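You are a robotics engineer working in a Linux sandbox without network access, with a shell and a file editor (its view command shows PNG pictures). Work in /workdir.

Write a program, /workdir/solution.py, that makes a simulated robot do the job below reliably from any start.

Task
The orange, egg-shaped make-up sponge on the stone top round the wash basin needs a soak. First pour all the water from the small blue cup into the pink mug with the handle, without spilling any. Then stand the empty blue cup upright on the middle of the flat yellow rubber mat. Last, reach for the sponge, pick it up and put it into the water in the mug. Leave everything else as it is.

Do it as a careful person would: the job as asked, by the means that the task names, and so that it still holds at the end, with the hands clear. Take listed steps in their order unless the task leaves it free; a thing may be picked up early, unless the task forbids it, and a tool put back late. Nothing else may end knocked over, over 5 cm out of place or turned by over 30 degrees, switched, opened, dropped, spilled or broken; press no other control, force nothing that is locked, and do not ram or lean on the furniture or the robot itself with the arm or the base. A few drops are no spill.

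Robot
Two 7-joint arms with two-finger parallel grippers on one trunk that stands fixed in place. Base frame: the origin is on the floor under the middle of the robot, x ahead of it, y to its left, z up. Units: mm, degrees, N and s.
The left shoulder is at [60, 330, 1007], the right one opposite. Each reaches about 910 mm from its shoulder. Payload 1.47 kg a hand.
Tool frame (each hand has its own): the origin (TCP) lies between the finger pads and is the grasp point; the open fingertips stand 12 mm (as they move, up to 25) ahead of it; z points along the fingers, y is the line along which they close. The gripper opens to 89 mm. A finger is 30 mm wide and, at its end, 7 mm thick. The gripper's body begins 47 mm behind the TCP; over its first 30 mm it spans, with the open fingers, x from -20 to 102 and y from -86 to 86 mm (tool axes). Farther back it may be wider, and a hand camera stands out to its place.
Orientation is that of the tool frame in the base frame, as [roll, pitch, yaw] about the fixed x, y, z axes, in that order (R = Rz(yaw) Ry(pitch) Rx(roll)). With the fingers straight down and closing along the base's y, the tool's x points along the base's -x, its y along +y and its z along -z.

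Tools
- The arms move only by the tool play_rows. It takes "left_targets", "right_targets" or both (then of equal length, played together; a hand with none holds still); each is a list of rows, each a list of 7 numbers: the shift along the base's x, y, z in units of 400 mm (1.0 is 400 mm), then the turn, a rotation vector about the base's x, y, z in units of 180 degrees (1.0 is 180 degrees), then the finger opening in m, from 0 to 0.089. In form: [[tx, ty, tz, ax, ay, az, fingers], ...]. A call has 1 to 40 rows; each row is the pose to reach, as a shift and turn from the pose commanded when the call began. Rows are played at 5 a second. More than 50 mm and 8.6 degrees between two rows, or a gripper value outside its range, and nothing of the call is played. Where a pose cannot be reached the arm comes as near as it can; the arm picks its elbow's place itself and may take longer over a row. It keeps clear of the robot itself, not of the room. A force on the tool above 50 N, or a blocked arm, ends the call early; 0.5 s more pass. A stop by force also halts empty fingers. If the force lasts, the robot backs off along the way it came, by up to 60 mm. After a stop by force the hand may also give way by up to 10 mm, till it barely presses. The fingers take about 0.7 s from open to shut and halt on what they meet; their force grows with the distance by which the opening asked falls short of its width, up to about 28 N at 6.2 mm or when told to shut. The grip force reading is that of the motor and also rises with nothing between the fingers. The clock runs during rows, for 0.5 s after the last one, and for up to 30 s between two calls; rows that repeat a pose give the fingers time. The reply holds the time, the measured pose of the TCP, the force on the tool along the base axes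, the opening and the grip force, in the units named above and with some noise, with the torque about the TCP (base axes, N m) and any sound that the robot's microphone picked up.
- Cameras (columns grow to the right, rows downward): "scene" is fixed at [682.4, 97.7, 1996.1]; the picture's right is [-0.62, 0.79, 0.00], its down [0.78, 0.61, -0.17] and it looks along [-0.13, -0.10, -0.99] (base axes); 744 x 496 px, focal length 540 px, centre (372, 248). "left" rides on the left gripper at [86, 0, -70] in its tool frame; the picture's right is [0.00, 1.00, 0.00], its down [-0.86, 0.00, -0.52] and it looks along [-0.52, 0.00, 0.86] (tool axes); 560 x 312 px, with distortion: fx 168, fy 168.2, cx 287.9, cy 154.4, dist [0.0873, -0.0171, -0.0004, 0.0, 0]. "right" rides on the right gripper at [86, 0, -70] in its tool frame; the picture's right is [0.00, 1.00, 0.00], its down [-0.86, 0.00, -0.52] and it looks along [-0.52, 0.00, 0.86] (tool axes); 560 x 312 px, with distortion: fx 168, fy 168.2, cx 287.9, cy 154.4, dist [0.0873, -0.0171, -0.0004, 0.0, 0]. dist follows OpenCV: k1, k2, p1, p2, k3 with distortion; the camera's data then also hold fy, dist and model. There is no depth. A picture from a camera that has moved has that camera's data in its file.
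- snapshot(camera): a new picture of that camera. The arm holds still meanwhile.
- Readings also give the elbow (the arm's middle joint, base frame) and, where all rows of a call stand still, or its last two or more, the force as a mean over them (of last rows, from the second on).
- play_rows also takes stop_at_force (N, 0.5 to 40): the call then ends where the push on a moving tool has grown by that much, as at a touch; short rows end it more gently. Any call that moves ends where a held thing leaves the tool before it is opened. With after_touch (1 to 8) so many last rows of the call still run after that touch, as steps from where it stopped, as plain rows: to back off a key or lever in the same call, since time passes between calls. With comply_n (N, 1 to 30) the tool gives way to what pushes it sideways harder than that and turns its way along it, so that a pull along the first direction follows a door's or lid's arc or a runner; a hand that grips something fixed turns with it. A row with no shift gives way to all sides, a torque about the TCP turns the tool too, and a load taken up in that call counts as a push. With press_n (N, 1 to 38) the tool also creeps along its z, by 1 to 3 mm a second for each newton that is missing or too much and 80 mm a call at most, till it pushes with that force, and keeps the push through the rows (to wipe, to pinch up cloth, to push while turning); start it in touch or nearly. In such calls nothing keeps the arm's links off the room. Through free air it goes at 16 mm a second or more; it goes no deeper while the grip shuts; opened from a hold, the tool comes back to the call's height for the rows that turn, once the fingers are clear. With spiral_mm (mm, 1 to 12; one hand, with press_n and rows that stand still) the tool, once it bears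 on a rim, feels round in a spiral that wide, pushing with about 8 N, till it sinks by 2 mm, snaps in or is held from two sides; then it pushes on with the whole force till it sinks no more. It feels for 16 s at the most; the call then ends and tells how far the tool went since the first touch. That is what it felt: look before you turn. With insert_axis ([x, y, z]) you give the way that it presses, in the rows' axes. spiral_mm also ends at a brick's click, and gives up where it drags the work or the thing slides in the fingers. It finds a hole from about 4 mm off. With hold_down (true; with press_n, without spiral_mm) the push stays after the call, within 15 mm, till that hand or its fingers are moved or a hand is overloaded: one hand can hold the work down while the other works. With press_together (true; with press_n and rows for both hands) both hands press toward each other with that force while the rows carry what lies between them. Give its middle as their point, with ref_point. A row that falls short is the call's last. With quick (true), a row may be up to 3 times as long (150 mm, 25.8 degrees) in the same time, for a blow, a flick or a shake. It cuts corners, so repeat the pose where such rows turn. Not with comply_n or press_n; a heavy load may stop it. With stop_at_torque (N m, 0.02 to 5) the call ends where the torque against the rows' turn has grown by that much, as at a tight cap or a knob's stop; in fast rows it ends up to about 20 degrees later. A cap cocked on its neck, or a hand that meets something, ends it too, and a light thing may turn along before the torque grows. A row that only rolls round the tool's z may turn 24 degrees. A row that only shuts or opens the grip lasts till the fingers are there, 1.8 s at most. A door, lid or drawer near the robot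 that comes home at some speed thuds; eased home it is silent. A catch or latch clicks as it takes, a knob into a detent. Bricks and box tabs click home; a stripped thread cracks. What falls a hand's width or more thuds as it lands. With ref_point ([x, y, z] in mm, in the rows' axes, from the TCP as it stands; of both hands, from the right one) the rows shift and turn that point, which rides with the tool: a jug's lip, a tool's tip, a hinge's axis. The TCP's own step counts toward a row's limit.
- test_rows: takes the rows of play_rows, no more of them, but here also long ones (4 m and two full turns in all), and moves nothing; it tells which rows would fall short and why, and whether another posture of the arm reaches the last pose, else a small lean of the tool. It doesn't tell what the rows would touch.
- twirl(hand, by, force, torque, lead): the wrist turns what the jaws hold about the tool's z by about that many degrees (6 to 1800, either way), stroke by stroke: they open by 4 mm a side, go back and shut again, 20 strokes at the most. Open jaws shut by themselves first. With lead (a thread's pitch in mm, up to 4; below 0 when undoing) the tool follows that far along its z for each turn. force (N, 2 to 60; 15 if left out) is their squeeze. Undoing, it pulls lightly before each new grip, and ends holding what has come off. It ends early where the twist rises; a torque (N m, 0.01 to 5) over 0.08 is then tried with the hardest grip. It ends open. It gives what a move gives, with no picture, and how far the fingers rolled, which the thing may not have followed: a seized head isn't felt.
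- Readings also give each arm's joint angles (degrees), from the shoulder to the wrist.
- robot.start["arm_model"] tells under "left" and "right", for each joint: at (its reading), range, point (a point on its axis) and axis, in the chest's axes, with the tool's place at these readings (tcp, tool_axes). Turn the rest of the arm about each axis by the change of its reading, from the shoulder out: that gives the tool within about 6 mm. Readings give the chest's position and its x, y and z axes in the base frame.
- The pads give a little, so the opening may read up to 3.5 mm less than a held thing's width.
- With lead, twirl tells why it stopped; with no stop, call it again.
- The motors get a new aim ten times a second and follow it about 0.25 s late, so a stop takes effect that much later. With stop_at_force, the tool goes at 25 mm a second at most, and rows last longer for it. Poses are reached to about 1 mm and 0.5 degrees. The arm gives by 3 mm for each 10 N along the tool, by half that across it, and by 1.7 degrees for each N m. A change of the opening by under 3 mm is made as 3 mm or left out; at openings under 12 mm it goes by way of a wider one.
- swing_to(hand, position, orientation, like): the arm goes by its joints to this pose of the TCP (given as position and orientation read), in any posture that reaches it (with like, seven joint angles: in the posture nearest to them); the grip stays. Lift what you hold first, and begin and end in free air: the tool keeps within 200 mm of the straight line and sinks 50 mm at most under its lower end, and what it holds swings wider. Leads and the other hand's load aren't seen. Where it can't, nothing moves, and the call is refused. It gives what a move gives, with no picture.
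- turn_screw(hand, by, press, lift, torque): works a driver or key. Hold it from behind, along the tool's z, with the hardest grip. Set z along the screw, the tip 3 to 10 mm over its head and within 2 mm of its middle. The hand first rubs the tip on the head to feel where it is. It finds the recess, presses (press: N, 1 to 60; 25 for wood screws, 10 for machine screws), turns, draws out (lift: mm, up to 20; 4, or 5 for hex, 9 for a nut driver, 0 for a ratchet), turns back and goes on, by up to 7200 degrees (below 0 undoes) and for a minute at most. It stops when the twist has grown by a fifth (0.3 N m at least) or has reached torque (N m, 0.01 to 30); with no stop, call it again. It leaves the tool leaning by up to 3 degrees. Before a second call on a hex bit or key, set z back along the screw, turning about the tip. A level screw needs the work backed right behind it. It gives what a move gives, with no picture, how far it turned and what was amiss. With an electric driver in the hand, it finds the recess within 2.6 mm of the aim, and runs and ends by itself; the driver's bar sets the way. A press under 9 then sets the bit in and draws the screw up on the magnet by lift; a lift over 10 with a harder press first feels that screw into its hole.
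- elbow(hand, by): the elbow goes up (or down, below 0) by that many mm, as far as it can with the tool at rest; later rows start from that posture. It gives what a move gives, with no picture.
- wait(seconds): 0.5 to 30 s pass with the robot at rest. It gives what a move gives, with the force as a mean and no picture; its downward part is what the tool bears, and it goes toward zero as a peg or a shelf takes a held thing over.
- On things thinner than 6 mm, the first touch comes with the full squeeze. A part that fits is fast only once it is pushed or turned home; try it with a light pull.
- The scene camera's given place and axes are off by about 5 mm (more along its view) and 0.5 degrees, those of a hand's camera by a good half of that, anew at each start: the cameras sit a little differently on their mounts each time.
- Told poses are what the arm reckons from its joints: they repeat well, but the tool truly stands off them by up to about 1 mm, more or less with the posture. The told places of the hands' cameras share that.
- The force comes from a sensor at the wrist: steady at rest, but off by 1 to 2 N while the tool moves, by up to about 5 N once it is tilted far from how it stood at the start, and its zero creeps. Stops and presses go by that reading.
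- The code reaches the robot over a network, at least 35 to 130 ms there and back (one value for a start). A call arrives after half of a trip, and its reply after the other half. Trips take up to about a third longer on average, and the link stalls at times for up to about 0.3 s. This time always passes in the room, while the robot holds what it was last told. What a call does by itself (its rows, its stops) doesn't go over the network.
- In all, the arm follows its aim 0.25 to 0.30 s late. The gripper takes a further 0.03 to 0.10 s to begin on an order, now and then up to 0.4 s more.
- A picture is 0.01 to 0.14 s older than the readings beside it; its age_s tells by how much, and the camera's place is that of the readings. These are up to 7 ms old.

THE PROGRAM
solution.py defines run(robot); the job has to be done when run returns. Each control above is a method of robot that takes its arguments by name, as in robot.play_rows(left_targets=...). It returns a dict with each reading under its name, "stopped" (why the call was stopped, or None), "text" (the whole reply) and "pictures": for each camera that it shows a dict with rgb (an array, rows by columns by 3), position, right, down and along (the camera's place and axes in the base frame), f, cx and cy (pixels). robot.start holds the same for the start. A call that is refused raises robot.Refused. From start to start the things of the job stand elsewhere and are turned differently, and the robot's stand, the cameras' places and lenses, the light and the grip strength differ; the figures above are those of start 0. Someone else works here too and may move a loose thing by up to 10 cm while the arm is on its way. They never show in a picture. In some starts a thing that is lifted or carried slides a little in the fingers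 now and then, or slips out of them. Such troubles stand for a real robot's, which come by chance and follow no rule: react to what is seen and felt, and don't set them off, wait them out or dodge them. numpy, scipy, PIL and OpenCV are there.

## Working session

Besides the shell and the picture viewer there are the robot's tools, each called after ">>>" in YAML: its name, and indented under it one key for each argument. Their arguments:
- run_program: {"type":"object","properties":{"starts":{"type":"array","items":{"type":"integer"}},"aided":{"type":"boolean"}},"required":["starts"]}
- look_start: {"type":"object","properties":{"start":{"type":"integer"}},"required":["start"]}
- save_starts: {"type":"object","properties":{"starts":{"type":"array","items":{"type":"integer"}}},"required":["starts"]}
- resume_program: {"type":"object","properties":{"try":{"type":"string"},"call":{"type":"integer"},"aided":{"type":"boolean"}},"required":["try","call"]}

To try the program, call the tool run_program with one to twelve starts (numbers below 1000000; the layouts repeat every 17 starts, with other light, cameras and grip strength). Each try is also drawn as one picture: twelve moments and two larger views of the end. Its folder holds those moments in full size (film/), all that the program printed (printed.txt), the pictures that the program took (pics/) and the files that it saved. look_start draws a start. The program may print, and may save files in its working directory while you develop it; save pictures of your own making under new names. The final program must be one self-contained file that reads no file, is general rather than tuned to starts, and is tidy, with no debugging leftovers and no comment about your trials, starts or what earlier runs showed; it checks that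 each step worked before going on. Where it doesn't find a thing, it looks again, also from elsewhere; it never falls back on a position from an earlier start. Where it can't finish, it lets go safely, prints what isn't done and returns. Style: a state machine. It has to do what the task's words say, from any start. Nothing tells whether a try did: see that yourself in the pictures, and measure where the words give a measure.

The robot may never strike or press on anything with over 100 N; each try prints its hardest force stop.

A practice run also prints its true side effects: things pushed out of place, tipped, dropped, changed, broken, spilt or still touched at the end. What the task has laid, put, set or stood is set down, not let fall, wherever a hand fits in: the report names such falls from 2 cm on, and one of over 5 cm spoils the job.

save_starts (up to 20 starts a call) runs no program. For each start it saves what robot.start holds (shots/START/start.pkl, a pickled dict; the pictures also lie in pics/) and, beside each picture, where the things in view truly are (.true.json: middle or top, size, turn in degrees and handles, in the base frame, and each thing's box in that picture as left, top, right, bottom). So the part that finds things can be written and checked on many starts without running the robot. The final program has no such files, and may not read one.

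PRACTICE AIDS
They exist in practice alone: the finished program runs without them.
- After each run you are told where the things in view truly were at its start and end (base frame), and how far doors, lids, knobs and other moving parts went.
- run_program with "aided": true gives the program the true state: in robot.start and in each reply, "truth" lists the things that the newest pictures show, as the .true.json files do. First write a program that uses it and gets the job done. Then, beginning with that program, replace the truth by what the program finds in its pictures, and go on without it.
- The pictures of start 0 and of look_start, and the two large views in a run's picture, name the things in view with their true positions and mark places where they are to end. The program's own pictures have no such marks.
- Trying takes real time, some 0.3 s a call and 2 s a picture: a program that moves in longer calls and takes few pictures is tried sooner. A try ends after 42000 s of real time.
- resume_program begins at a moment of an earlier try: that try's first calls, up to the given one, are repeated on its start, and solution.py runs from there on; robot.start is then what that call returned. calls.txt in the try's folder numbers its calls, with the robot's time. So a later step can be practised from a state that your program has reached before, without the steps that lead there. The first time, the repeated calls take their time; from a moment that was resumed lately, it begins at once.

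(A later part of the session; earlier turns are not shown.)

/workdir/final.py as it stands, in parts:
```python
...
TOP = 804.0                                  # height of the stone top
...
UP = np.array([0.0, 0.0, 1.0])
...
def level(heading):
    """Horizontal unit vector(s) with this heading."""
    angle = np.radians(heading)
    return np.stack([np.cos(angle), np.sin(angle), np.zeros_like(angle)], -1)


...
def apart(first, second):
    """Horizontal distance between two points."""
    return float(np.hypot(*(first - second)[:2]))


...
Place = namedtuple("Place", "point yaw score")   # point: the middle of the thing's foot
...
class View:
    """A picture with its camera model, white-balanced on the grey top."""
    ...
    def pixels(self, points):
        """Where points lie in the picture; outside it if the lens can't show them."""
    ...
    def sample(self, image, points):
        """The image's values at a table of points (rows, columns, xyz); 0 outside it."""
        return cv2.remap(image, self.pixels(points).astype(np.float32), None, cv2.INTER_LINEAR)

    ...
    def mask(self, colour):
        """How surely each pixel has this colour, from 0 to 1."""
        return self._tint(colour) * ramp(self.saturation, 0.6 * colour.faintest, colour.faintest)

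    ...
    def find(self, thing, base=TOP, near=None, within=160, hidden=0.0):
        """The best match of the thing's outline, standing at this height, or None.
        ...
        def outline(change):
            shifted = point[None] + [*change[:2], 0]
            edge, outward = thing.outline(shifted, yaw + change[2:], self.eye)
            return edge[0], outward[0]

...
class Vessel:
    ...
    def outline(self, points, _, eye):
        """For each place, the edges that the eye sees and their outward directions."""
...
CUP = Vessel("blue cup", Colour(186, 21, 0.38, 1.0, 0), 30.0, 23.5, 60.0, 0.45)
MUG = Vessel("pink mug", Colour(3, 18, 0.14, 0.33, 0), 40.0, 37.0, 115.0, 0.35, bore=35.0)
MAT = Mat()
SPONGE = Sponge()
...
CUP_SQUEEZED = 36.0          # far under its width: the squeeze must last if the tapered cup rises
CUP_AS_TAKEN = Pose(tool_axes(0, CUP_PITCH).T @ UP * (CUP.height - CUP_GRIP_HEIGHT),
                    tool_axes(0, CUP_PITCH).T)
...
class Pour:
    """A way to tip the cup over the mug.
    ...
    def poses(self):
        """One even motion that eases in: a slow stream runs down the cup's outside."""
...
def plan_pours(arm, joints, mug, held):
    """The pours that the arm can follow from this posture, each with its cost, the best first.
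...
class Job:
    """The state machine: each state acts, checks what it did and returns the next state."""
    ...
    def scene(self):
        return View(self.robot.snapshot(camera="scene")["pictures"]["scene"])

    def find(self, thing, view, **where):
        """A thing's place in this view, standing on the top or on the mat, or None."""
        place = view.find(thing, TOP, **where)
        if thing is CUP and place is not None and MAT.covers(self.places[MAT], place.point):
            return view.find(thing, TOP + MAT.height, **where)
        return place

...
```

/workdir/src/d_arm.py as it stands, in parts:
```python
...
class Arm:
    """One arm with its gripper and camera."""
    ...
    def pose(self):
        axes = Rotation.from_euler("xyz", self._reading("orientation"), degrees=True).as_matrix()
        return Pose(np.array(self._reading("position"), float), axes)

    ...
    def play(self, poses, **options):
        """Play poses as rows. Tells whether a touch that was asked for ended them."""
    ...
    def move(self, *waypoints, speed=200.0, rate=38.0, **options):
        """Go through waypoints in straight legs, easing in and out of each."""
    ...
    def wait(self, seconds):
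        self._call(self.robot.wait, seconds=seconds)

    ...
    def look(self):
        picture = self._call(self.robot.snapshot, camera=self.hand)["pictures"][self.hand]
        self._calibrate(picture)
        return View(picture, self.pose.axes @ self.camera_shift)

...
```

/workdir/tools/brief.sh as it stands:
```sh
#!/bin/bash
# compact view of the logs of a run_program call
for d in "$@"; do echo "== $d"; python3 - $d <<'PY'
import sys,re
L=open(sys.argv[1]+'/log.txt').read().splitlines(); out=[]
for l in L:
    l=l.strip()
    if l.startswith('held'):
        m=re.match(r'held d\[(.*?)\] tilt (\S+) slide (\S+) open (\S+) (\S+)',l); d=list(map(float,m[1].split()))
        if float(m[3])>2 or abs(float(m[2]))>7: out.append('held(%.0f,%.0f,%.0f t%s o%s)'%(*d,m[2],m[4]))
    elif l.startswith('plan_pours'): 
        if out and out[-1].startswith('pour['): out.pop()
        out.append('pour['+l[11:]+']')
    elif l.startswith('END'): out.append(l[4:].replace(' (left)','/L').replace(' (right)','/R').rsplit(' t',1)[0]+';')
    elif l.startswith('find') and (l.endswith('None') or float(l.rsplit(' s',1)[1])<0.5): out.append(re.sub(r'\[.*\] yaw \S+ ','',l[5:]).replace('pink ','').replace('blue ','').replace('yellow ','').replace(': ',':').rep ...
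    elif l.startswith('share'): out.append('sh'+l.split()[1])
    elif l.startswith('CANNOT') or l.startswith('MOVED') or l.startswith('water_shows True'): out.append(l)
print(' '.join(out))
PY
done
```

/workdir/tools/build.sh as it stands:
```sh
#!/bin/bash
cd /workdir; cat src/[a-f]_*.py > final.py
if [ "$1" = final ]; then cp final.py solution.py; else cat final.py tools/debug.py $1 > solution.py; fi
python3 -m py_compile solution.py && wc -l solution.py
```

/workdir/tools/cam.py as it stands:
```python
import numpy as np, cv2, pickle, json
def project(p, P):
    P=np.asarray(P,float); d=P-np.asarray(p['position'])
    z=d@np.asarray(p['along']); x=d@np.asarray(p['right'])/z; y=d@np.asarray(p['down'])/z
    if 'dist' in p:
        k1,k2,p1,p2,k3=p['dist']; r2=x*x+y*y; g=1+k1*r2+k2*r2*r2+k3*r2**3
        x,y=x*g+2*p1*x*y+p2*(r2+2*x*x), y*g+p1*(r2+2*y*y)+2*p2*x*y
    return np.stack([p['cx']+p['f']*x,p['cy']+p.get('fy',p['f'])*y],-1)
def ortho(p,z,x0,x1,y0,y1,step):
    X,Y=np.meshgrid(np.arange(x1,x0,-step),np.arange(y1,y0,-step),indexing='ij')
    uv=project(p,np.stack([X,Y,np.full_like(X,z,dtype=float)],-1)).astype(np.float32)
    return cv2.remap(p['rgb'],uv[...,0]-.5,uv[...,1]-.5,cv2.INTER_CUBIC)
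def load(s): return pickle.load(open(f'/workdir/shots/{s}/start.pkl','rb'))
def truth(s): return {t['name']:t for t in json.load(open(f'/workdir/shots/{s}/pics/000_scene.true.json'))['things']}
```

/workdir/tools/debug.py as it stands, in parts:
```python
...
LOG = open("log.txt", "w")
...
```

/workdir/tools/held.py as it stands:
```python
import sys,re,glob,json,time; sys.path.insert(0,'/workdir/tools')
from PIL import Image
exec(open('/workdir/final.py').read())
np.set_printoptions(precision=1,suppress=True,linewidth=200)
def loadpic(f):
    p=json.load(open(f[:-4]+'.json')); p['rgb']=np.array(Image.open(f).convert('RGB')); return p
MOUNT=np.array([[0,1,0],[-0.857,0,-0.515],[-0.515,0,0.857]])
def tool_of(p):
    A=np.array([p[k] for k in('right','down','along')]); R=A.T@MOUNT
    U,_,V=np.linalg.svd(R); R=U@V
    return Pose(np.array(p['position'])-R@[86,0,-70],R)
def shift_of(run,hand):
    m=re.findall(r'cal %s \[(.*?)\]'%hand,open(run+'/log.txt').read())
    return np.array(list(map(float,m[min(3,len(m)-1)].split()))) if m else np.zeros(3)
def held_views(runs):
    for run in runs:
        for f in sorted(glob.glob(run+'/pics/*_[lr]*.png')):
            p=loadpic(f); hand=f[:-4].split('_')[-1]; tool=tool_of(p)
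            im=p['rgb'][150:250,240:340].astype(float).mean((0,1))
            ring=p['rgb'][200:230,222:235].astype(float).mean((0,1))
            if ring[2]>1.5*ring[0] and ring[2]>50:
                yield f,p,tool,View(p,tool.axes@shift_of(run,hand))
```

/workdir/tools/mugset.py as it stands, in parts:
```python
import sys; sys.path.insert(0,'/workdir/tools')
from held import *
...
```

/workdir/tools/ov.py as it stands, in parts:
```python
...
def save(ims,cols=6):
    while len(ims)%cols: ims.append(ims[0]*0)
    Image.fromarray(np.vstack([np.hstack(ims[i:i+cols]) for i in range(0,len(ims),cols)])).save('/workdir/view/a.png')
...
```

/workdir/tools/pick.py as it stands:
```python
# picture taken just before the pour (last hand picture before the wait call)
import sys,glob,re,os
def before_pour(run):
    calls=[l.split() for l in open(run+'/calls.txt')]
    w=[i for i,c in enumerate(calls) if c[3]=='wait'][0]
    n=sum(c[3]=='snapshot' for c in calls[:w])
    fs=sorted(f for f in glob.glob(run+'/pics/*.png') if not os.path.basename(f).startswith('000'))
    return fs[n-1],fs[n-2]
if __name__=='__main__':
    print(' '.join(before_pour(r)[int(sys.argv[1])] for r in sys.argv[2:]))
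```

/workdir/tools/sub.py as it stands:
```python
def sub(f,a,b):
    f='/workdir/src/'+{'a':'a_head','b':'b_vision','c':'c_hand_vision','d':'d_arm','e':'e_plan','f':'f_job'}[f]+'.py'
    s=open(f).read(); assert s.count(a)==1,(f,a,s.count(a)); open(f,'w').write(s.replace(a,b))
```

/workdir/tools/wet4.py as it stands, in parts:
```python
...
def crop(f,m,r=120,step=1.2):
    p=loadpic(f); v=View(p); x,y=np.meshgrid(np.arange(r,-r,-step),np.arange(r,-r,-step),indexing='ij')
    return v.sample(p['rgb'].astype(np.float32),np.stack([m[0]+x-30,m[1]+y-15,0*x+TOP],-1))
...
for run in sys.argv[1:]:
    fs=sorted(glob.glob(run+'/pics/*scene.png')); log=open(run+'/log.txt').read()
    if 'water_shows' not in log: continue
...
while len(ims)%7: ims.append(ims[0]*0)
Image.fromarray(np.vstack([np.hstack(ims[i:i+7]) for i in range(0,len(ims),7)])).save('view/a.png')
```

>>> run_program:
  starts: [2013,3002,3003,3004,3005,3006,3007,3008,3009,3010,3011,3012]

```text
start 2013: the program ran to its end; ended at 105 s after 65 calls; force stops 0; side effects: none; picture: runs/025_start2013/film.png
truly, at the start (base frame, mm): dosing cup middle [522.0, -182.0, 834.0], turned -26.0 degrees; pink tooth mug middle [592.0, 108.0, 862.0], turned -158.0 degrees; silicone soap mat middle [590.0, -400.0, 806.0], turned -90.0 degrees; make-up sponge middle [793.0, 232.0, 821.0]
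truly, at the end (base frame, mm): dosing cup middle [587.0, -402.0, 838.0], turned -48.0 degrees; pink tooth mug middle [592.0, 108.0, 862.0], turned -158.0 degrees; silicone soap mat middle [590.0, -400.0, 806.0], turned -90.0 degrees; make-up sponge middle [611.0, 112.0, 828.0]; face mask sachet middle [572.0, -578.0, 878.0], turned 180.0 degrees; face mask sachet middle [575.0, -587.0, 879.0], turned 180.0 degrees; face towel middle [675.0, -454.0, 1428.0], its own corners [[567.0, -542.0, 1338.0], [788.0, -380.0, 1352.0], [778.0, -376.0, 1303.0], [567.0, -535.0, 1317.0]], 9% lying open
truly, parts that move: switch box cover turns from 0 (shut) to 120 (open) degrees: -0 at the start, -0 to -0 on the way, -0 at the end; vanity left door turns from 0 (shut) to 100 (open) degrees: 0 at the start, 0 to 0 on the way, 0 at the end; vanity right door turns from 0 (shut) to 84 (open) degrees: 0 at the start, 0 to 0 on the way, 0 at the end; basin tap lever turns from 0 (shut) to 25 (open) degrees: -0 at the start, -0 to -0 on the way, -0 at the end
done: pour the water into the mug
done: stand the cup on the mat
done: put the sponge into the mug

start 3002: the program ran to its end; ended at 137 s after 83 calls; force stops 0; side effects: none; picture: runs/025_start3002/film.png
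truly, at the start (base frame, mm): dosing cup middle [572.0, 12.0, 834.0], turned -177.0 degrees; pink tooth mug middle [633.0, 177.0, 862.0], turned 75.0 degrees; silicone soap mat middle [636.0, -338.0, 806.0], turned 96.0 degrees; make-up sponge middle [795.0, 288.0, 821.0]
truly, at the end (base frame, mm): dosing cup middle [636.0, -338.0, 838.0], turned 143.0 degrees; pink tooth mug middle [633.0, 177.0, 862.0], turned 75.0 degrees; silicone soap mat middle [636.0, -338.0, 806.0], turned 96.0 degrees; make-up sponge middle [624.0, 156.0, 829.0]; switch box cover middle [685.0, -504.0, 1219.0], turned to -0.0 degrees (shut 0.0, open 120.0); face mask sachet middle [572.0, -528.0, 878.0], turned 180.0 degrees; face mask sachet middle [575.0, -537.0, 879.0], turned 180.0 degrees; serum cap middle [665.0, -510.0, 937.0], turned -65.0 degrees; serum bottle middle [665.0, -510.0, 871.0], turned -65.0 degrees; face towel middle [675.0, -404.0, 1428.0], its own corners [[567.0, -492.0, 1338.0], [788.0, -330.0, 1352.0], [778.0, -326.0, 1303.0], [567.0, -485.0, 1317.0]], 9% lying open
truly, parts that move: switch box cover turns from 0 (shut) to 120 (open) degrees: -0 at the start, -0 to -0 on the way, -0 at the end; vanity left door turns from 0 (shut) to 100 (open) degrees: 0 at the start, 0 to 0 on the way, 0 at the end; basin tap lever turns from 0 (shut) to 25 (open) degrees: -0 at the start, -0 to -0 on the way, -0 at the end
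done: pour the water into the mug
done: stand the cup on the mat
done: put the sponge into the mug

start 3003: the program ran to its end; ended at 115 s after 72 calls; force stops 0; side effects: none; picture: runs/025_start3003/film.png
truly, at the start (base frame, mm): dosing cup middle [569.0, -180.0, 834.0], turned -106.0 degrees; pink tooth mug middle [547.0, -6.0, 862.0], turned -7.0 degrees; silicone soap mat middle [574.0, -403.0, 806.0], turned -94.0 degrees; make-up sponge middle [868.0, 356.0, 821.0]
truly, at the end (base frame, mm): dosing cup middle [572.0, -404.0, 838.0], turned -128.0 degrees; pink tooth mug middle [547.0, -6.0, 862.0], turned -7.0 degrees; silicone soap mat middle [574.0, -403.0, 806.0], turned -94.0 degrees; make-up sponge middle [521.0, -11.0, 829.0]; face mask sachet middle [572.0, -578.0, 878.0], turned 180.0 degrees; face mask sachet middle [575.0, -587.0, 879.0], turned 180.0 degrees; serum cap middle [665.0, -560.0, 937.0], turned -65.0 degrees; face towel middle [675.0, -454.0, 1428.0], its own corners [[567.0, -542.0, 1338.0], [788.0, -380.0, 1352.0], [778.0, -376.0, 1303.0], [567.0, -535.0, 1317.0]], 9% lying open
truly, parts that move: switch box cover turns from 0 (shut) to 120 (open) degrees: -0 at the start, -0 to -0 on the way, -0 at the end; vanity left door turns from 0 (shut) to 100 (open) degrees: 0 at the start, 0 to 0 on the way, 0 at the end; basin tap lever turns from 0 (shut) to 25 (open) degrees: -0 at the start, -0 to -0 on the way, -0 at the end; flush lever turns from 0 (shut) to 35 (open) degrees: -0 at the start, -0 to -0 on the way, -0 at the end
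done: pour the water into the mug
done: stand the cup on the mat
done: put the sponge into the mug

start 3004: the program ran to its end; ended at 150 s after 88 calls; force stops 0; side effects: none; picture: runs/025_start3004/film.png
truly, at the start (base frame, mm): dosing cup middle [564.0, -111.0, 834.0], turned -59.0 degrees; pink tooth mug middle [572.0, 290.0, 862.0], turned -143.0 degrees; silicone soap mat middle [590.0, -300.0, 806.0], turned -90.0 degrees; make-up sponge middle [706.0, 287.0, 821.0]
truly, at the end (base frame, mm): dosing cup middle [590.0, -301.0, 838.0], turned -89.0 degrees; pink tooth mug middle [572.0, 290.0, 862.0], turned -143.0 degrees; silicone soap mat middle [590.0, -300.0, 806.0], turned -90.0 degrees; make-up sponge middle [589.0, 310.0, 831.0]; face mask sachet middle [572.0, -478.0, 878.0], turned 180.0 degrees; face mask sachet middle [575.0, -487.0, 879.0], turned 180.0 degrees; serum cap middle [665.0, -460.0, 937.0], turned -65.0 degrees; serum bottle middle [665.0, -460.0, 871.0], turned -65.0 degrees; hair oil cap middle [732.0, -473.0, 954.0], turned -80.0 degrees; face towel middle [675.0, -354.0, 1428.0], its own corners [[567.0, -442.0, 1338.0], [788.0, -280.0, 1352.0], [778.0, -276.0, 1303.0], [567.0, -435.0, 1317.0]], 9% lying open; eye drop box middle [710.0, -427.0, 835.0], turned -65.0 degrees
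truly, parts that move: switch box cover turns from 0 (shut) to 120 (open) degrees: -0 at the start, -0 to -0 on the way, -0 at the end; vanity left door turns from 0 (shut) to 100 (open) degrees: 0 at the start, 0 to 0 on the way, 0 at the end
done: pour the water into the mug
done: stand the cup on the mat
done: put the sponge into the mug

start 3005: the program ran to its end; ended at 138 s after 86 calls; force stops 0; side effects: none; picture: runs/025_start3005/film.png
truly, at the start (base frame, mm): dosing cup middle [559.0, -73.0, 834.0], turned 25.0 degrees; pink tooth mug middle [714.0, 194.0, 862.0], turned 122.0 degrees; silicone soap mat middle [590.0, -400.0, 806.0], turned -90.0 degrees; make-up sponge middle [761.0, 351.0, 821.0]
truly, at the end (base frame, mm): dosing cup middle [587.0, -402.0, 838.0], turned -7.0 degrees; pink tooth mug middle [714.0, 194.0, 862.0], turned 122.0 degrees; silicone soap mat middle [590.0, -400.0, 806.0], turned -90.0 degrees; make-up sponge middle [733.0, 184.0, 828.0]; switch box cover middle [685.0, -554.0, 1219.0], turned to -0.0 degrees (shut 0.0, open 120.0); face mask sachet middle [572.0, -578.0, 878.0], turned 180.0 degrees; face mask sachet middle [575.0, -587.0, 879.0], turned 180.0 degrees; serum cap middle [665.0, -560.0, 937.0], turned -65.0 degrees; face towel middle [675.0, -454.0, 1428.0], its own corners [[567.0, -542.0, 1338.0], [788.0, -380.0, 1352.0], [778.0, -376.0, 1303.0], [567.0, -535.0, 1317.0]], 9% lying open
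truly, parts that move: switch box cover turns from 0 (shut) to 120 (open) degrees: -0 at the start, -0 to -0 on the way, -0 at the end; vanity left door turns from 0 (shut) to 100 (open) degrees: 0 at the start, 0 to 0 on the way, 0 at the end; basin tap lever turns from 0 (shut) to 25 (open) degrees: -0 at the start, -0 to -0 on the way, -0 at the end
done: pour the water into the mug
done: stand the cup on the mat
done: put the sponge into the mug

start 3006: the program ran to its end; ended at 124 s after 72 calls; force stops 0; side effects: none; picture: runs/025_start3006/film.png
truly, at the start (base frame, mm): dosing cup middle [579.0, -199.0, 834.0], turned 140.0 degrees; pink tooth mug middle [562.0, 103.0, 862.0], turned 73.0 degrees; silicone soap mat middle [590.0, -350.0, 806.0], turned -90.0 degrees; make-up sponge middle [722.0, 326.0, 821.0]
truly, at the end (base frame, mm): dosing cup middle [587.0, -352.0, 838.0], turned 123.0 degrees; pink tooth mug middle [562.0, 103.0, 862.0], turned 73.0 degrees; silicone soap mat middle [590.0, -350.0, 806.0], turned -90.0 degrees; make-up sponge middle [556.0, 86.0, 828.0]; face mask sachet middle [572.0, -528.0, 878.0], turned 180.0 degrees; face mask sachet middle [575.0, -537.0, 879.0], turned 180.0 degrees; face towel middle [675.0, -404.0, 1428.0], its own corners [[567.0, -492.0, 1338.0], [788.0, -330.0, 1352.0], [778.0, -326.0, 1303.0], [567.0, -485.0, 1317.0]], 9% lying open
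truly, parts that move: switch box cover turns from 0 (shut) to 120 (open) degrees: -0 at the start, -0 to -0 on the way, -0 at the end; basin tap lever turns from 0 (shut) to 25 (open) degrees: -0 at the start, -0 to -0 on the way, -0 at the end
done: pour the water into the mug
done: stand the cup on the mat
done: put the sponge into the mug

start 3007: the program ran to its end; ended at 143 s after 91 calls; force stops 0; side effects: none; picture: runs/025_start3007/film.png
truly, at the start (base frame, mm): dosing cup middle [571.0, -172.0, 834.0], turned -106.0 degrees; pink tooth mug middle [594.0, 224.0, 862.0], turned 71.0 degrees; silicone soap mat middle [576.0, -410.0, 806.0], turned 175.0 degrees; make-up sponge middle [733.0, 286.0, 821.0]
truly, at the end (base frame, mm): dosing cup middle [571.0, -407.0, 838.0], turned -121.0 degrees; pink tooth mug middle [594.0, 223.0, 862.0], turned 71.0 degrees; silicone soap mat middle [576.0, -410.0, 806.0], turned 175.0 degrees; make-up sponge middle [596.0, 206.0, 828.0]; switch box cover middle [685.0, -554.0, 1219.0], turned to -0.0 degrees (shut 0.0, open 120.0); face mask sachet middle [572.0, -578.0, 878.0], turned 180.0 degrees; face mask sachet middle [575.0, -587.0, 879.0], turned 180.0 degrees; serum cap middle [665.0, -560.0, 937.0], turned -65.0 degrees; face towel middle [675.0, -454.0, 1428.0], its own corners [[567.0, -542.0, 1338.0], [788.0, -380.0, 1352.0], [778.0, -376.0, 1303.0], [567.0, -535.0, 1317.0]], 9% lying open
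truly, parts that move: switch box cover turns from 0 (shut) to 120 (open) degrees: -0 at the start, -0 to -0 on the way, -0 at the end; vanity left door turns from 0 (shut) to 100 (open) degrees: 0 at the start, 0 to 0 on the way, 0 at the end; basin tap lever turns from 0 (shut) to 25 (open) degrees: -0 at the start, -0 to -0 on the way, -0 at the end
stand_cup: the right arm can't reach the cup's place
done: pour the water into the mug
done: stand the cup on the mat
done: put the sponge into the mug

start 3008: the program ran to its end; ended at 106 s after 65 calls; force stops 0; side effects: none; picture: runs/025_start3008/film.png
truly, at the start (base frame, mm): dosing cup middle [572.0, 11.0, 834.0], turned 61.0 degrees; pink tooth mug middle [559.0, 175.0, 862.0], turned -166.0 degrees; silicone soap mat middle [590.0, -300.0, 806.0], turned -90.0 degrees; make-up sponge middle [702.0, 318.0, 821.0]
truly, at the end (base frame, mm): dosing cup middle [587.0, -297.0, 838.0], turned 36.0 degrees; pink tooth mug middle [559.0, 176.0, 862.0], turned -166.0 degrees; silicone soap mat middle [590.0, -300.0, 806.0], turned -90.0 degrees; make-up sponge middle [583.0, 175.0, 829.0]; face mask sachet middle [572.0, -478.0, 878.0], turned 180.0 degrees; face towel middle [675.0, -354.0, 1428.0], its own corners [[567.0, -442.0, 1338.0], [788.0, -280.0, 1352.0], [778.0, -276.0, 1303.0], [567.0, -435.0, 1317.0]], 9% lying open
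truly, parts that move: switch box cover turns from 0 (shut) to 120 (open) degrees: -0 at the start, -0 to -0 on the way, -0 at the end; vanity left door turns from 0 (shut) to 100 (open) degrees: 0 at the start, 0 to 0 on the way, 0 at the end; basin tap lever turns from 0 (shut) to 25 (open) degrees: -0 at the start, -0 to -0 on the way, -0 at the end
done: pour the water into the mug
done: stand the cup on the mat
done: put the sponge into the mug

start 3009: the program ran to its end; ended at 110 s after 65 calls; force stops 0; side effects: none; picture: runs/025_start3009/film.png
truly, at the start (base frame, mm): dosing cup middle [566.0, -34.0, 834.0], turned -104.0 degrees; pink tooth mug middle [579.0, 220.0, 862.0], turned 135.0 degrees; silicone soap mat middle [637.0, -341.0, 806.0], turned 90.0 degrees; make-up sponge middle [697.0, 348.0, 821.0]
truly, at the end (base frame, mm): dosing cup middle [635.0, -344.0, 838.0], turned -136.0 degrees; pink tooth mug middle [579.0, 220.0, 862.0], turned 135.0 degrees; silicone soap mat middle [637.0, -341.0, 806.0], turned 90.0 degrees; make-up sponge middle [586.0, 210.0, 828.0]; face mask sachet middle [572.0, -528.0, 878.0], turned 180.0 degrees; face mask sachet middle [575.0, -537.0, 879.0], turned 180.0 degrees; serum cap middle [665.0, -510.0, 937.0], turned -65.0 degrees; serum bottle middle [665.0, -510.0, 871.0], turned -65.0 degrees; face towel middle [675.0, -404.0, 1428.0], its own corners [[567.0, -492.0, 1338.0], [788.0, -330.0, 1352.0], [778.0, -326.0, 1303.0], [567.0, -485.0, 1317.0]], 9% lying open; hair oil cap middle [732.0, -523.0, 954.0], turned -80.0 degrees
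truly, parts that move: vanity left door turns from 0 (shut) to 100 (open) degrees: 0 at the start, 0 to 0 on the way, 0 at the end; basin tap lever turns from 0 (shut) to 25 (open) degrees: -0 at the start, -0 to -0 on the way, -0 at the end
done: pour the water into the mug
done: stand the cup on the mat
done: put the sponge into the mug

start 3010: the program ran to its end; ended at 178 s after 114 calls; force stops 0; side effects: none; picture: runs/025_start3010/film.png
truly, at the start (base frame, mm): dosing cup middle [566.0, -88.0, 834.0], turned -179.0 degrees; pink tooth mug middle [671.0, 196.0, 862.0], turned -124.0 degrees; silicone soap mat middle [590.0, -400.0, 806.0], turned -90.0 degrees; make-up sponge middle [859.0, 277.0, 821.0]
truly, at the end (base frame, mm): dosing cup middle [582.0, -399.0, 838.0], turned 137.0 degrees; pink tooth mug middle [671.0, 196.0, 862.0], turned -124.0 degrees; silicone soap mat middle [590.0, -400.0, 806.0], turned -90.0 degrees; make-up sponge middle [684.0, 206.0, 828.0]; face mask sachet middle [572.0, -578.0, 878.0], turned -180.0 degrees; face towel middle [675.0, -454.0, 1428.0], its own corners [[567.0, -542.0, 1338.0], [788.0, -380.0, 1352.0], [778.0, -376.0, 1303.0], [567.0, -535.0, 1317.0]], 9% lying open
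truly, parts that move: vanity left door turns from 0 (shut) to 100 (open) degrees: 0 at the start, 0 to 0 on the way, 0 at the end; basin tap lever turns from 0 (shut) to 25 (open) degrees: -0 at the start, -0 to -0 on the way, -0 at the end
done: pour the water into the mug
done: stand the cup on the mat
done: put the sponge into the mug

start 3011: the program ran to its end; ended at 137 s after 90 calls; force stops 0; side effects: none; picture: runs/025_start3011/film.png
truly, at the start (base frame, mm): dosing cup middle [565.0, -3.0, 834.0], turned -40.0 degrees; pink tooth mug middle [630.0, 340.0, 862.0], turned -180.0 degrees; silicone soap mat middle [590.0, -350.0, 806.0], turned -90.0 degrees; make-up sponge middle [780.0, 393.0, 821.0]
truly, at the end (base frame, mm): dosing cup middle [587.0, -351.0, 838.0], turned -73.0 degrees; pink tooth mug middle [630.0, 340.0, 862.0], turned -180.0 degrees; silicone soap mat middle [590.0, -350.0, 806.0], turned -90.0 degrees; make-up sponge middle [656.0, 333.0, 831.0]; face mask sachet middle [572.0, -528.0, 878.0], turned -180.0 degrees; face mask sachet middle [575.0, -537.0, 879.0], turned -180.0 degrees; serum cap middle [665.0, -510.0, 937.0], turned -65.0 degrees; serum bottle middle [665.0, -510.0, 871.0], turned -65.0 degrees; face towel middle [675.0, -404.0, 1428.0], its own corners [[567.0, -492.0, 1338.0], [788.0, -330.0, 1352.0], [778.0, -326.0, 1303.0], [567.0, -485.0, 1317.0]], 9% lying open
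truly, parts that move: vanity left door turns from 0 (shut) to 100 (open) degrees: 0 at the start, 0 to 0 on the way, 0 at the end; basin tap lever turns from 0 (shut) to 25 (open) degrees: -0 at the start, -0 to -0 on the way, -0 at the end
done: pour the water into the mug
done: stand the cup on the mat
done: put the sponge into the mug

start 3012: the program ran to its end; ended at 104 s after 65 calls; force stops 0; side effects: none; picture: runs/025_start3012/film.png
truly, at the start (base frame, mm): dosing cup middle [727.0, -378.0, 834.0], turned 81.0 degrees; pink tooth mug middle [551.0, -92.0, 862.0], turned 76.0 degrees; silicone soap mat middle [590.0, -400.0, 806.0], turned -90.0 degrees; make-up sponge middle [780.0, 348.0, 821.0]
truly, at the end (base frame, mm): dosing cup middle [588.0, -401.0, 838.0], turned 78.0 degrees; pink tooth mug middle [551.0, -92.0, 862.0], turned 76.0 degrees; silicone soap mat middle [590.0, -400.0, 806.0], turned -90.0 degrees; make-up sponge middle [542.0, -116.0, 831.0]; face mask sachet middle [572.0, -578.0, 878.0], turned 180.0 degrees; face mask sachet middle [575.0, -587.0, 879.0], turned 180.0 degrees; serum cap middle [665.0, -560.0, 937.0], turned -65.0 degrees; face towel middle [675.0, -454.0, 1428.0], its own corners [[567.0, -542.0, 1338.0], [788.0, -380.0, 1352.0], [778.0, -376.0, 1303.0], [567.0, -535.0, 1317.0]], 9% lying open
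truly, parts that move: basin tap lever turns from 0 (shut) to 25 (open) degrees: -0 at the start, -0 to -0 on the way, -0 at the end
done: pour the water into the mug
done: stand the cup on the mat
done: put the sponge into the mug
```

```bash
cd /workdir && tools/brief.sh runs/025_start3002 runs/025_start3007 runs/025_start3010 runs/025_start3011 | sed 's/pour\[[^]]*\]\]\? //g'; grep -c MOVED runs/025_*/log.txt | grep -v ':0'; grep -h "sponge hand\|grip 24" runs/025_*/log.txt | awk '/grip 24/{print $4}' | tr '\n' ' '
```

```text
== runs/025_start3002
begin/R; choose/R; held(-1,1,6 t4.0 o54.1) take_cup/R; mug-scene:s0.48 held(-1,0,8 t4.0 o53.2) pour/R; mat-scene:s0.42 MOVED? yellow mat stand_cup/R; held(-1,1,13 t0.0 o52.4) mat-scene:s0.47 MOVED? yellow mat stand_cup/R; held(-1,1,16 t6.0 o52.0) mat-scene:s0.47 stand_cup/R; sh0.00 choose/L; sh1.00 take_sponge/L; sh0.96 sh0.92 sh0.15 sh0.50 soak/L; choose/L;
== runs/025_start3007
begin/R; choose/R; take_cup/R; mug-scene:s0.23 MOVED? pink mug pour/R; mug-scene:s0.20 held(2,0,2 t-18.0 o55.6) pour/R; recover/R; held(4,0,1 t0.0 o54.4) mat-scene:s0.44 MOVED? yellow mat stand_cup/R; mat-scene:s0.45 stand_cup/R; sh0.00 choose/L; sh0.98 take_sponge/L; sh0.99 sh0.99 sh0.06 sh0.49 soak/L; choose/L;
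== runs/025_start3010
begin/R; choose/L; take_cup/L; held(0,-0,-14 t-4.0 o56.4) pour/L; put_cup_back/L; choose/L; take_cup/L; pour/L; stand_cup/L; held(2,1,3 t-2.0 o53.6) put_cup_back/L; choose/R; take_cup/R; held(2,-0,-6 t0.0 o56.8) held(5,-0,0 t-2.0 o54.0) stand_cup/R; sh0.00 choose/L; sh0.98 take_sponge/L; sh0.90 sh0.04 sh0.53 soak/L; choose/L;
== runs/025_start3011
begin/R; choose/L; take_cup/L; held(-1,-1,6 t2.0 o53.8) mug-scene:s0.46 held(-1,-1,10 t2.0 o53.0) pour/L; stand_cup/L; held(-1,-0,16 t2.0 o51.9) put_cup_back/L; choose/R; take_cup/R; held(-1,-0,5 t2.0 o53.8) stand_cup/R; sh0.00 choose/L; sh1.00 take_sponge/L; sh0.97 sh0.07 sh0.49 soak/L; choose/L;
runs/025_start3002/log.txt:2
runs/025_start3004/log.txt:1
runs/025_start3007/log.txt:2
25.4 24.2 24.0 21.6 24.0 25.2 24.8 24.5 24.8 23.6 25.2 23.9 25.2 22.9 24.1 25.2 24.4 24.4 25.2 24.1 25.2 24.0 24.8 23.6 25.4 24.2 25.2 23.9 
```

```bash
cd /workdir && python3 - <<'E'
import glob,re,numpy as np
for name in ('yellow mat','pink mug'):
    out=[]
    for d in sorted(glob.glob('runs/023_*')+glob.glob('runs/025_*')):
        last=None
        for l in open(d+'/log.txt'):
            m=re.search(r'find %s scene: (None|\[(.*?)\].* s(\S+))'%name,l)
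            if not m: continue
            if m[1]=='None': out.append('None'); continue
            p=np.array(m[2].split(),float); s=float(m[3])
            if last is None: last=p
            e=np.linalg.norm(p-last)
            if e>2.5: out.append('%s:%.0f(%.2f)'%(d[-4:],e,s))
    print(name,' '.join(out))
E
```

```text
yellow mat 1001:3(0.63) 3002:26(0.42) 3007:28(0.44) 3007:28(0.45) 3009:3(0.80)
pink mug 2011:3(0.21) 3007:61(0.23) 3007:62(0.20)
```

```bash
cd /workdir && cat > /tmp/t.py <<'E'
import sys; sys.path.insert(0,'/workdir/tools')
from mugset import *
ims=[]
for run,thing in (('runs/025_start3002',MAT),('runs/025_start3007',MAT),('runs/025_start3007',MUG)):
    fs=sorted(glob.glob(run+'/pics/*scene.png')); a=View(loadpic(fs[1])).find(thing)
    for f in fs[2:]:
        v=View(loadpic(f)); b=v.find(thing,near=a.point,hidden=.55)
        if b and apart(a.point,b.point)>6:
            c=v.pixels(a.point+UP*thing.height).astype(int); im=cv2.resize(loadpic(f)['rgb'][c[1]-60:c[1]+60,c[0]-60:c[0]+60],None,fx=3,fy=3)
            for pl,col in ((a,(0,255,0)),(b,(255,0,0))):
                for p in v.pixels(thing.outline(pl.point[None],np.array([pl.yaw]),v.eye)[0][0]): cv2.circle(im,tuple(((p-c+60.5)*3).astype(int).tolist()),1,col,-1)
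            e,o=thing.outline(a.point[None],np.array([a.yaw]),v.eye); m=v.mask(thing.colour); g=max(4,thing.border)
            print(run[-4:],thing.name,'new %.2f old %.2f'%(b.score,np.mean(v.sample(m,e-min(4,thing.border)*o)-v.sample(m,e+g*o))))
            ims.append(im); break
Image.fromarray(np.hstack(ims)).save('view/a.png')
E
python3 /tmp/t.py
```

```text
3002 yellow mat new 0.42 old 0.48
3007 yellow mat new 0.44 old 0.48
3007 pink mug new 0.23 old 0.06
```

View /workdir/view/a.png

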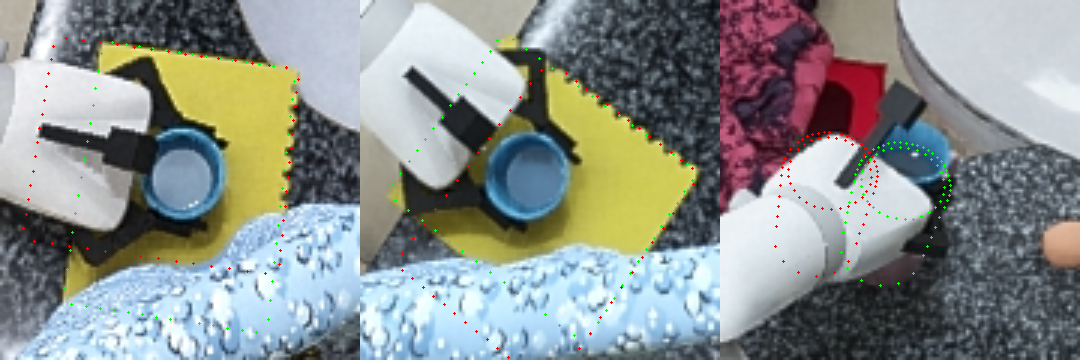

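```bash
cd /workdir && python3 - <<'E'
import sys; sys.path.insert(0,'tools')
from sub import sub
sub('b','''        gap = max(3.0, 1.8 * np.linalg.norm(seed - self.eye) / self.focal[0])
        shifts = np.linspace(-thing.span, thing.span, thing.trials)
        trials = np.array(list(itertools.product(shifts, shifts, thing.yaws)))
        points = seed + trials * [1, 1, 0]
        edge, outward = thing.outline(points, trials[:, 2], self.eye)
        scores = np.mean(self.sample(mask, edge - min(gap, thing.border) * outward)
                         - self.sample(mask, edge + max(gap, thing.border) * outward), 1)
        best = np.argmax(scores)
        return Place(points[best], trials[best, 2], float(scores[best]))
''','''        shifts = np.linspace(-thing.span, thing.span, thing.trials)
        trials = np.array(list(itertools.product(shifts, shifts, thing.yaws)))
        points = seed + trials * [1, 1, 0]
        scores = self._scores(mask, thing, points, trials[:, 2])
        best = np.argmax(scores)
        return Place(points[best], trials[best, 2], float(scores[best]))

    def _scores(self, mask, thing, points, yaws):
        """For each place, how much more colour lies just inside the outline than outside."""
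        gap = max(3.0, 1.8 * np.linalg.norm(points.mean(0) - self.eye) / self.focal[0])
        edge, outward = thing.outline(points, yaws, self.eye)
        return np.mean(self.sample(mask, edge - min(gap, thing.border) * outward)
                       - self.sample(mask, edge + max(gap, thing.border) * outward), 1)

    def score(self, thing, place):
        """How well the thing's outline matches at this place."""
        mask = self.mask(thing.colour)
        return float(self._scores(mask, thing, place.point[None], np.array([place.yaw]))[0])
''')
sub('f','''        before = self.overhead[thing]
        now = self.find(thing, self.scene(), near=self.places[thing].point, hidden=0.55)
        self.overhead[thing] = now
        if now is None or before is None:
            return now is before
        return apart(now.point, before.point) < 6
''','''        before, scene = self.overhead[thing], self.scene()
        now = self.find(thing, scene, near=self.places[thing].point, hidden=0.55)
        if now is None or before is None:
            same = now is before
        else:
            same = apart(now.point, before.point) < 6 or scene.score(thing, before) >= now.score
        if not same:
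            self.overhead[thing] = now
        return same
''')
E
tools/build.sh; cat >> tools/pick.py <<'E'
def after_pour(run):
    calls=[l.split() for l in open(run+'/calls.txt')]
    w=[i for i,c in enumerate(calls) if c[3]=='wait'][0]
    n=sum(c[3]=='snapshot' for c in calls[:w])
    return sorted(f for f in glob.glob(run+'/pics/*.png') if not os.path.basename(f).startswith('000'))[n]
E
python3 - <<'E'
import sys,glob; sys.path.insert(0,'/workdir/tools')
from pick import after_pour
from PIL import Image; import numpy as np
ims=[np.array(Image.open(after_pour(r)).convert('RGB').crop((222,140,352,290)).resize((208,240),Image.BICUBIC)) for r in sorted(glob.glob('/workdir/runs/025_*'))]
Image.fromarray(np.vstack([np.hstack(ims[:6]),np.hstack(ims[6:])])).save('/workdir/view/a.png')
E
```

```text
1209 solution.py
```

View /workdir/view/a.png

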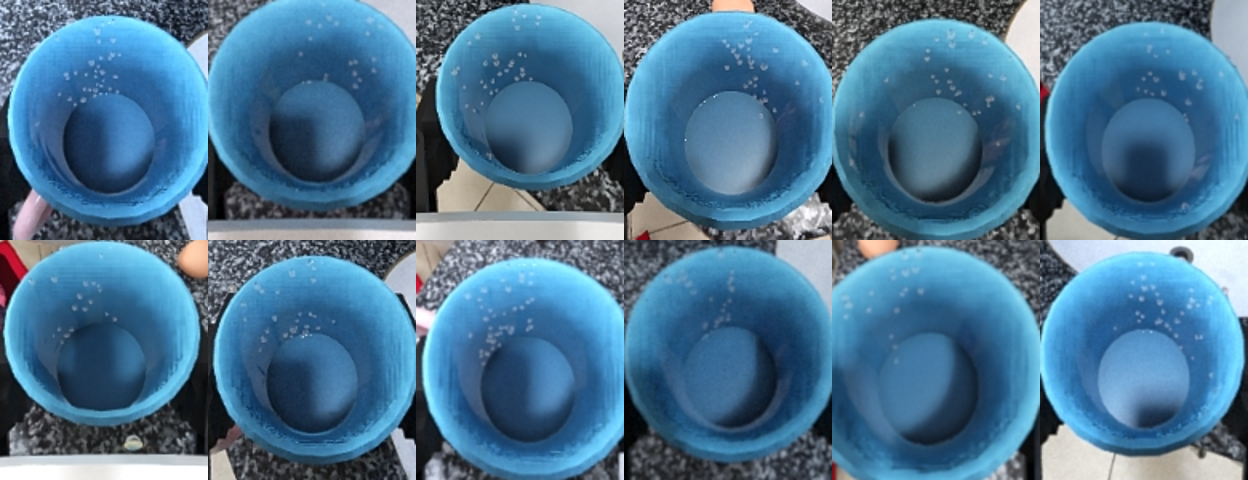

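```bash
cd /workdir && grep -n wait runs/025_start3004/calls.txt | head -1; grep "plan_pours" runs/025_start3004/log.txt | sed -n 5p; grep -m2 "pink mug hand" runs/025_start3004/log.txt; cat > exp.py <<'E'
def run(robot):
    job = Job.__new__(Job); job.robot = robot
    job.arm = arm = Arm(robot, "left"); arm.command = CUP_SQUEEZED; job.held = CUP_AS_TAKEN
    mug = np.array([587.6, 301.7, TOP]); a = arm.look()
    Pour.END = 122.0
    pour = plan_pours(arm, arm.joints, mug, job.held)[0][1]
    arm.move(pour.pose(5)); arm.look(); arm.play(pour.poses())
    for t in (0.5, 8): arm.wait(t); arm.look()
    arm.play(pour.poses()[::-1]); arm.look(); arm.wait(8); arm.look()
E
tools/build.sh exp.py
```

```text
23:23 43.8 s wait
   plan_pours 28: 1.26 h-13 -28 -0.0
   find pink mug hand: [584.7 304. ] yaw 0 s0.70
   find pink mug hand: [587.4 302.4] yaw 0 s0.63
1218 solution.py
```

>>> resume_program:
  try: "025_start3004"
  call: 25

```text
start 3004: the program ran to its end; ended at 83 s after 12 calls; force stops 0; side effects: dosing cup is still touched; picture: runs/026_start3004/film.png
truly, at the start (base frame, mm): dosing cup middle [564.0, -111.0, 834.0], turned -59.0 degrees; pink tooth mug middle [572.0, 290.0, 862.0], turned -143.0 degrees; silicone soap mat middle [590.0, -300.0, 806.0], turned -90.0 degrees; make-up sponge middle [706.0, 287.0, 821.0]
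truly, at the end (base frame, mm): dosing cup middle [577.0, 319.0, 970.0], turned -52.0 degrees; pink tooth mug middle [572.0, 290.0, 862.0], turned -143.0 degrees; silicone soap mat middle [590.0, -300.0, 806.0], turned -90.0 degrees; make-up sponge middle [706.0, 287.0, 821.0]; face mask sachet middle [572.0, -478.0, 878.0], turned 180.0 degrees; face mask sachet middle [575.0, -487.0, 879.0], turned 180.0 degrees; serum cap middle [665.0, -460.0, 937.0], turned -65.0 degrees; serum bottle middle [665.0, -460.0, 871.0], turned -65.0 degrees; hair oil cap middle [732.0, -473.0, 954.0], turned -80.0 degrees; face towel middle [675.0, -354.0, 1428.0], its own corners [[567.0, -442.0, 1338.0], [788.0, -280.0, 1352.0], [778.0, -276.0, 1303.0], [567.0, -435.0, 1317.0]], 9% lying open; eye drop box middle [710.0, -427.0, 835.0], turned -65.0 degrees
truly, parts that move: switch box cover turns from 0 (shut) to 120 (open) degrees: -0 at the start, -0 to -0 on the way, -0 at the end
```

```bash
cd /workdir && python3 - <<'E'
import glob
from PIL import Image; import numpy as np
r=sorted(glob.glob('runs/*_start3004'))[-1]; fs=sorted(glob.glob(r+'/pics/*left.png'))[-6:]; print(fs)
Image.fromarray(np.hstack([np.array(Image.open(f).convert('RGB').crop((212,135,362,290)).resize((240,248),Image.BICUBIC)) for f in fs])).save('view/a.png')
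E
```

```text
['runs/026_start3004/pics/033_left.png', 'runs/026_start3004/pics/035_left.png', 'runs/026_start3004/pics/039_left.png', 'runs/026_start3004/pics/042_left.png', 'runs/026_start3004/pics/045_left.png', 'runs/026_start3004/pics/048_left.png']
```

View /workdir/view/a.png

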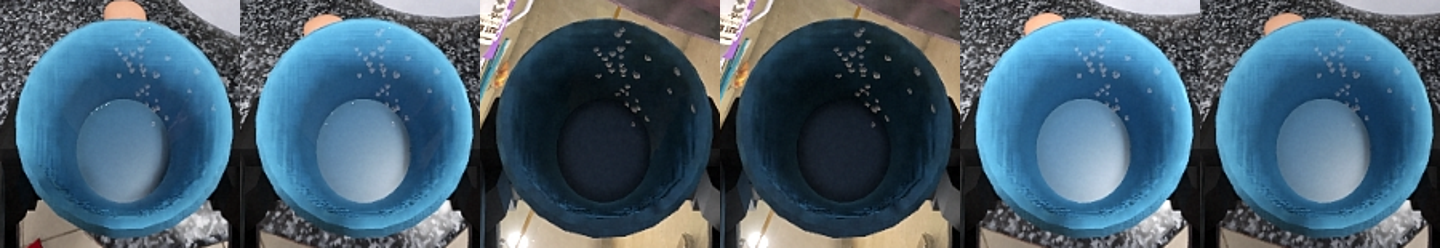

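```bash
cd /workdir && python3 - <<'E'
import glob,cv2
from PIL import Image; import numpy as np
fs=sorted(glob.glob('runs/026_start3004/pics/*left.png'))[-6:]
L=lambda f:np.array(Image.open(f).convert('RGB').crop((237,170,337,280)).resize((360,396),Image.BICUBIC)).astype(float)
a,b=L(fs[1]),L(fs[4]); d=np.clip(128+6*cv2.GaussianBlur(a-b*np.median(a/(b+1)),(0,0),2),0,255)
Image.fromarray(np.hstack([a,b,d]).astype(np.uint8)).save('view/a.png')
E
```

```text
(no output)
```

View /workdir/view/a.png

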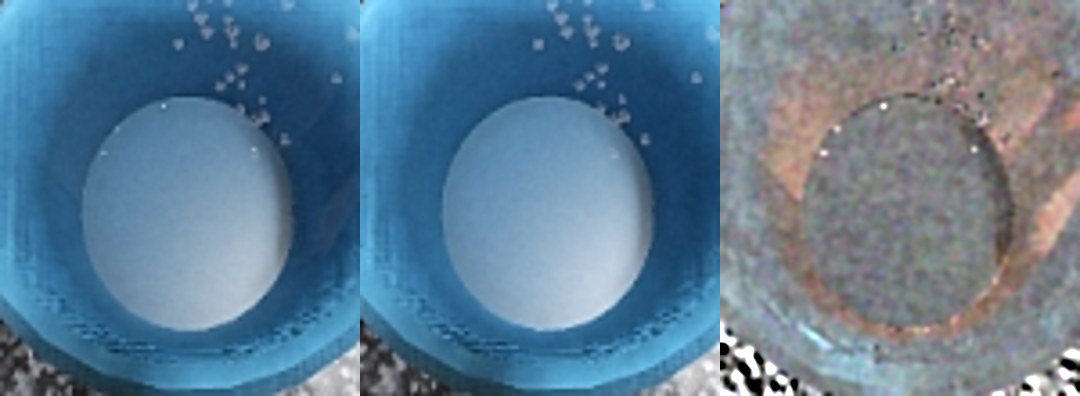

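```bash
cd /workdir && python3 - <<'E'
import sys; sys.path.insert(0,'tools')
from sub import sub
sub('f','arm.wait(2)\n','arm.wait(3)\n')
E
cat > exp.py <<'E'
class Exp(Job):
    def shift(self, thing):
        d = 95 * level(RNG.uniform(0, 360))
        for store in (self.places, self.overhead):
            store[thing] = store[thing]._replace(point=store[thing].point + d)
        LOG.write("CANNOT-shift %s %s\n" % (thing.name, d[:2]))
    def take_cup(self):
        if self.visits[self.take_cup] == 1: self.shift(CUP)
        return Job.take_cup(self)
    def pour(self):
        if self.visits[self.pour] == 1: self.shift(MUG)
        return Job.pour(self)
    def stand_cup(self):
        if self.visits[self.stand_cup] == 1: self.shift(MAT)
        return Job.stand_cup(self)
    def take_sponge(self):
        if self.visits[self.take_sponge] == 1: self.shift(SPONGE)
        return Job.take_sponge(self)
    def soak(self):
        if self.visits[self.soak] == 1: self.shift(MUG)
        return Job.soak(self)
def run(robot):
    global RNG
    RNG = np.random.default_rng(int(abs(sum(robot.start["pictures"]["scene"]["position"])) * 10))
    Exp(robot).run()
E
tools/build.sh exp.py
```

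```text
1234 solution.py
```

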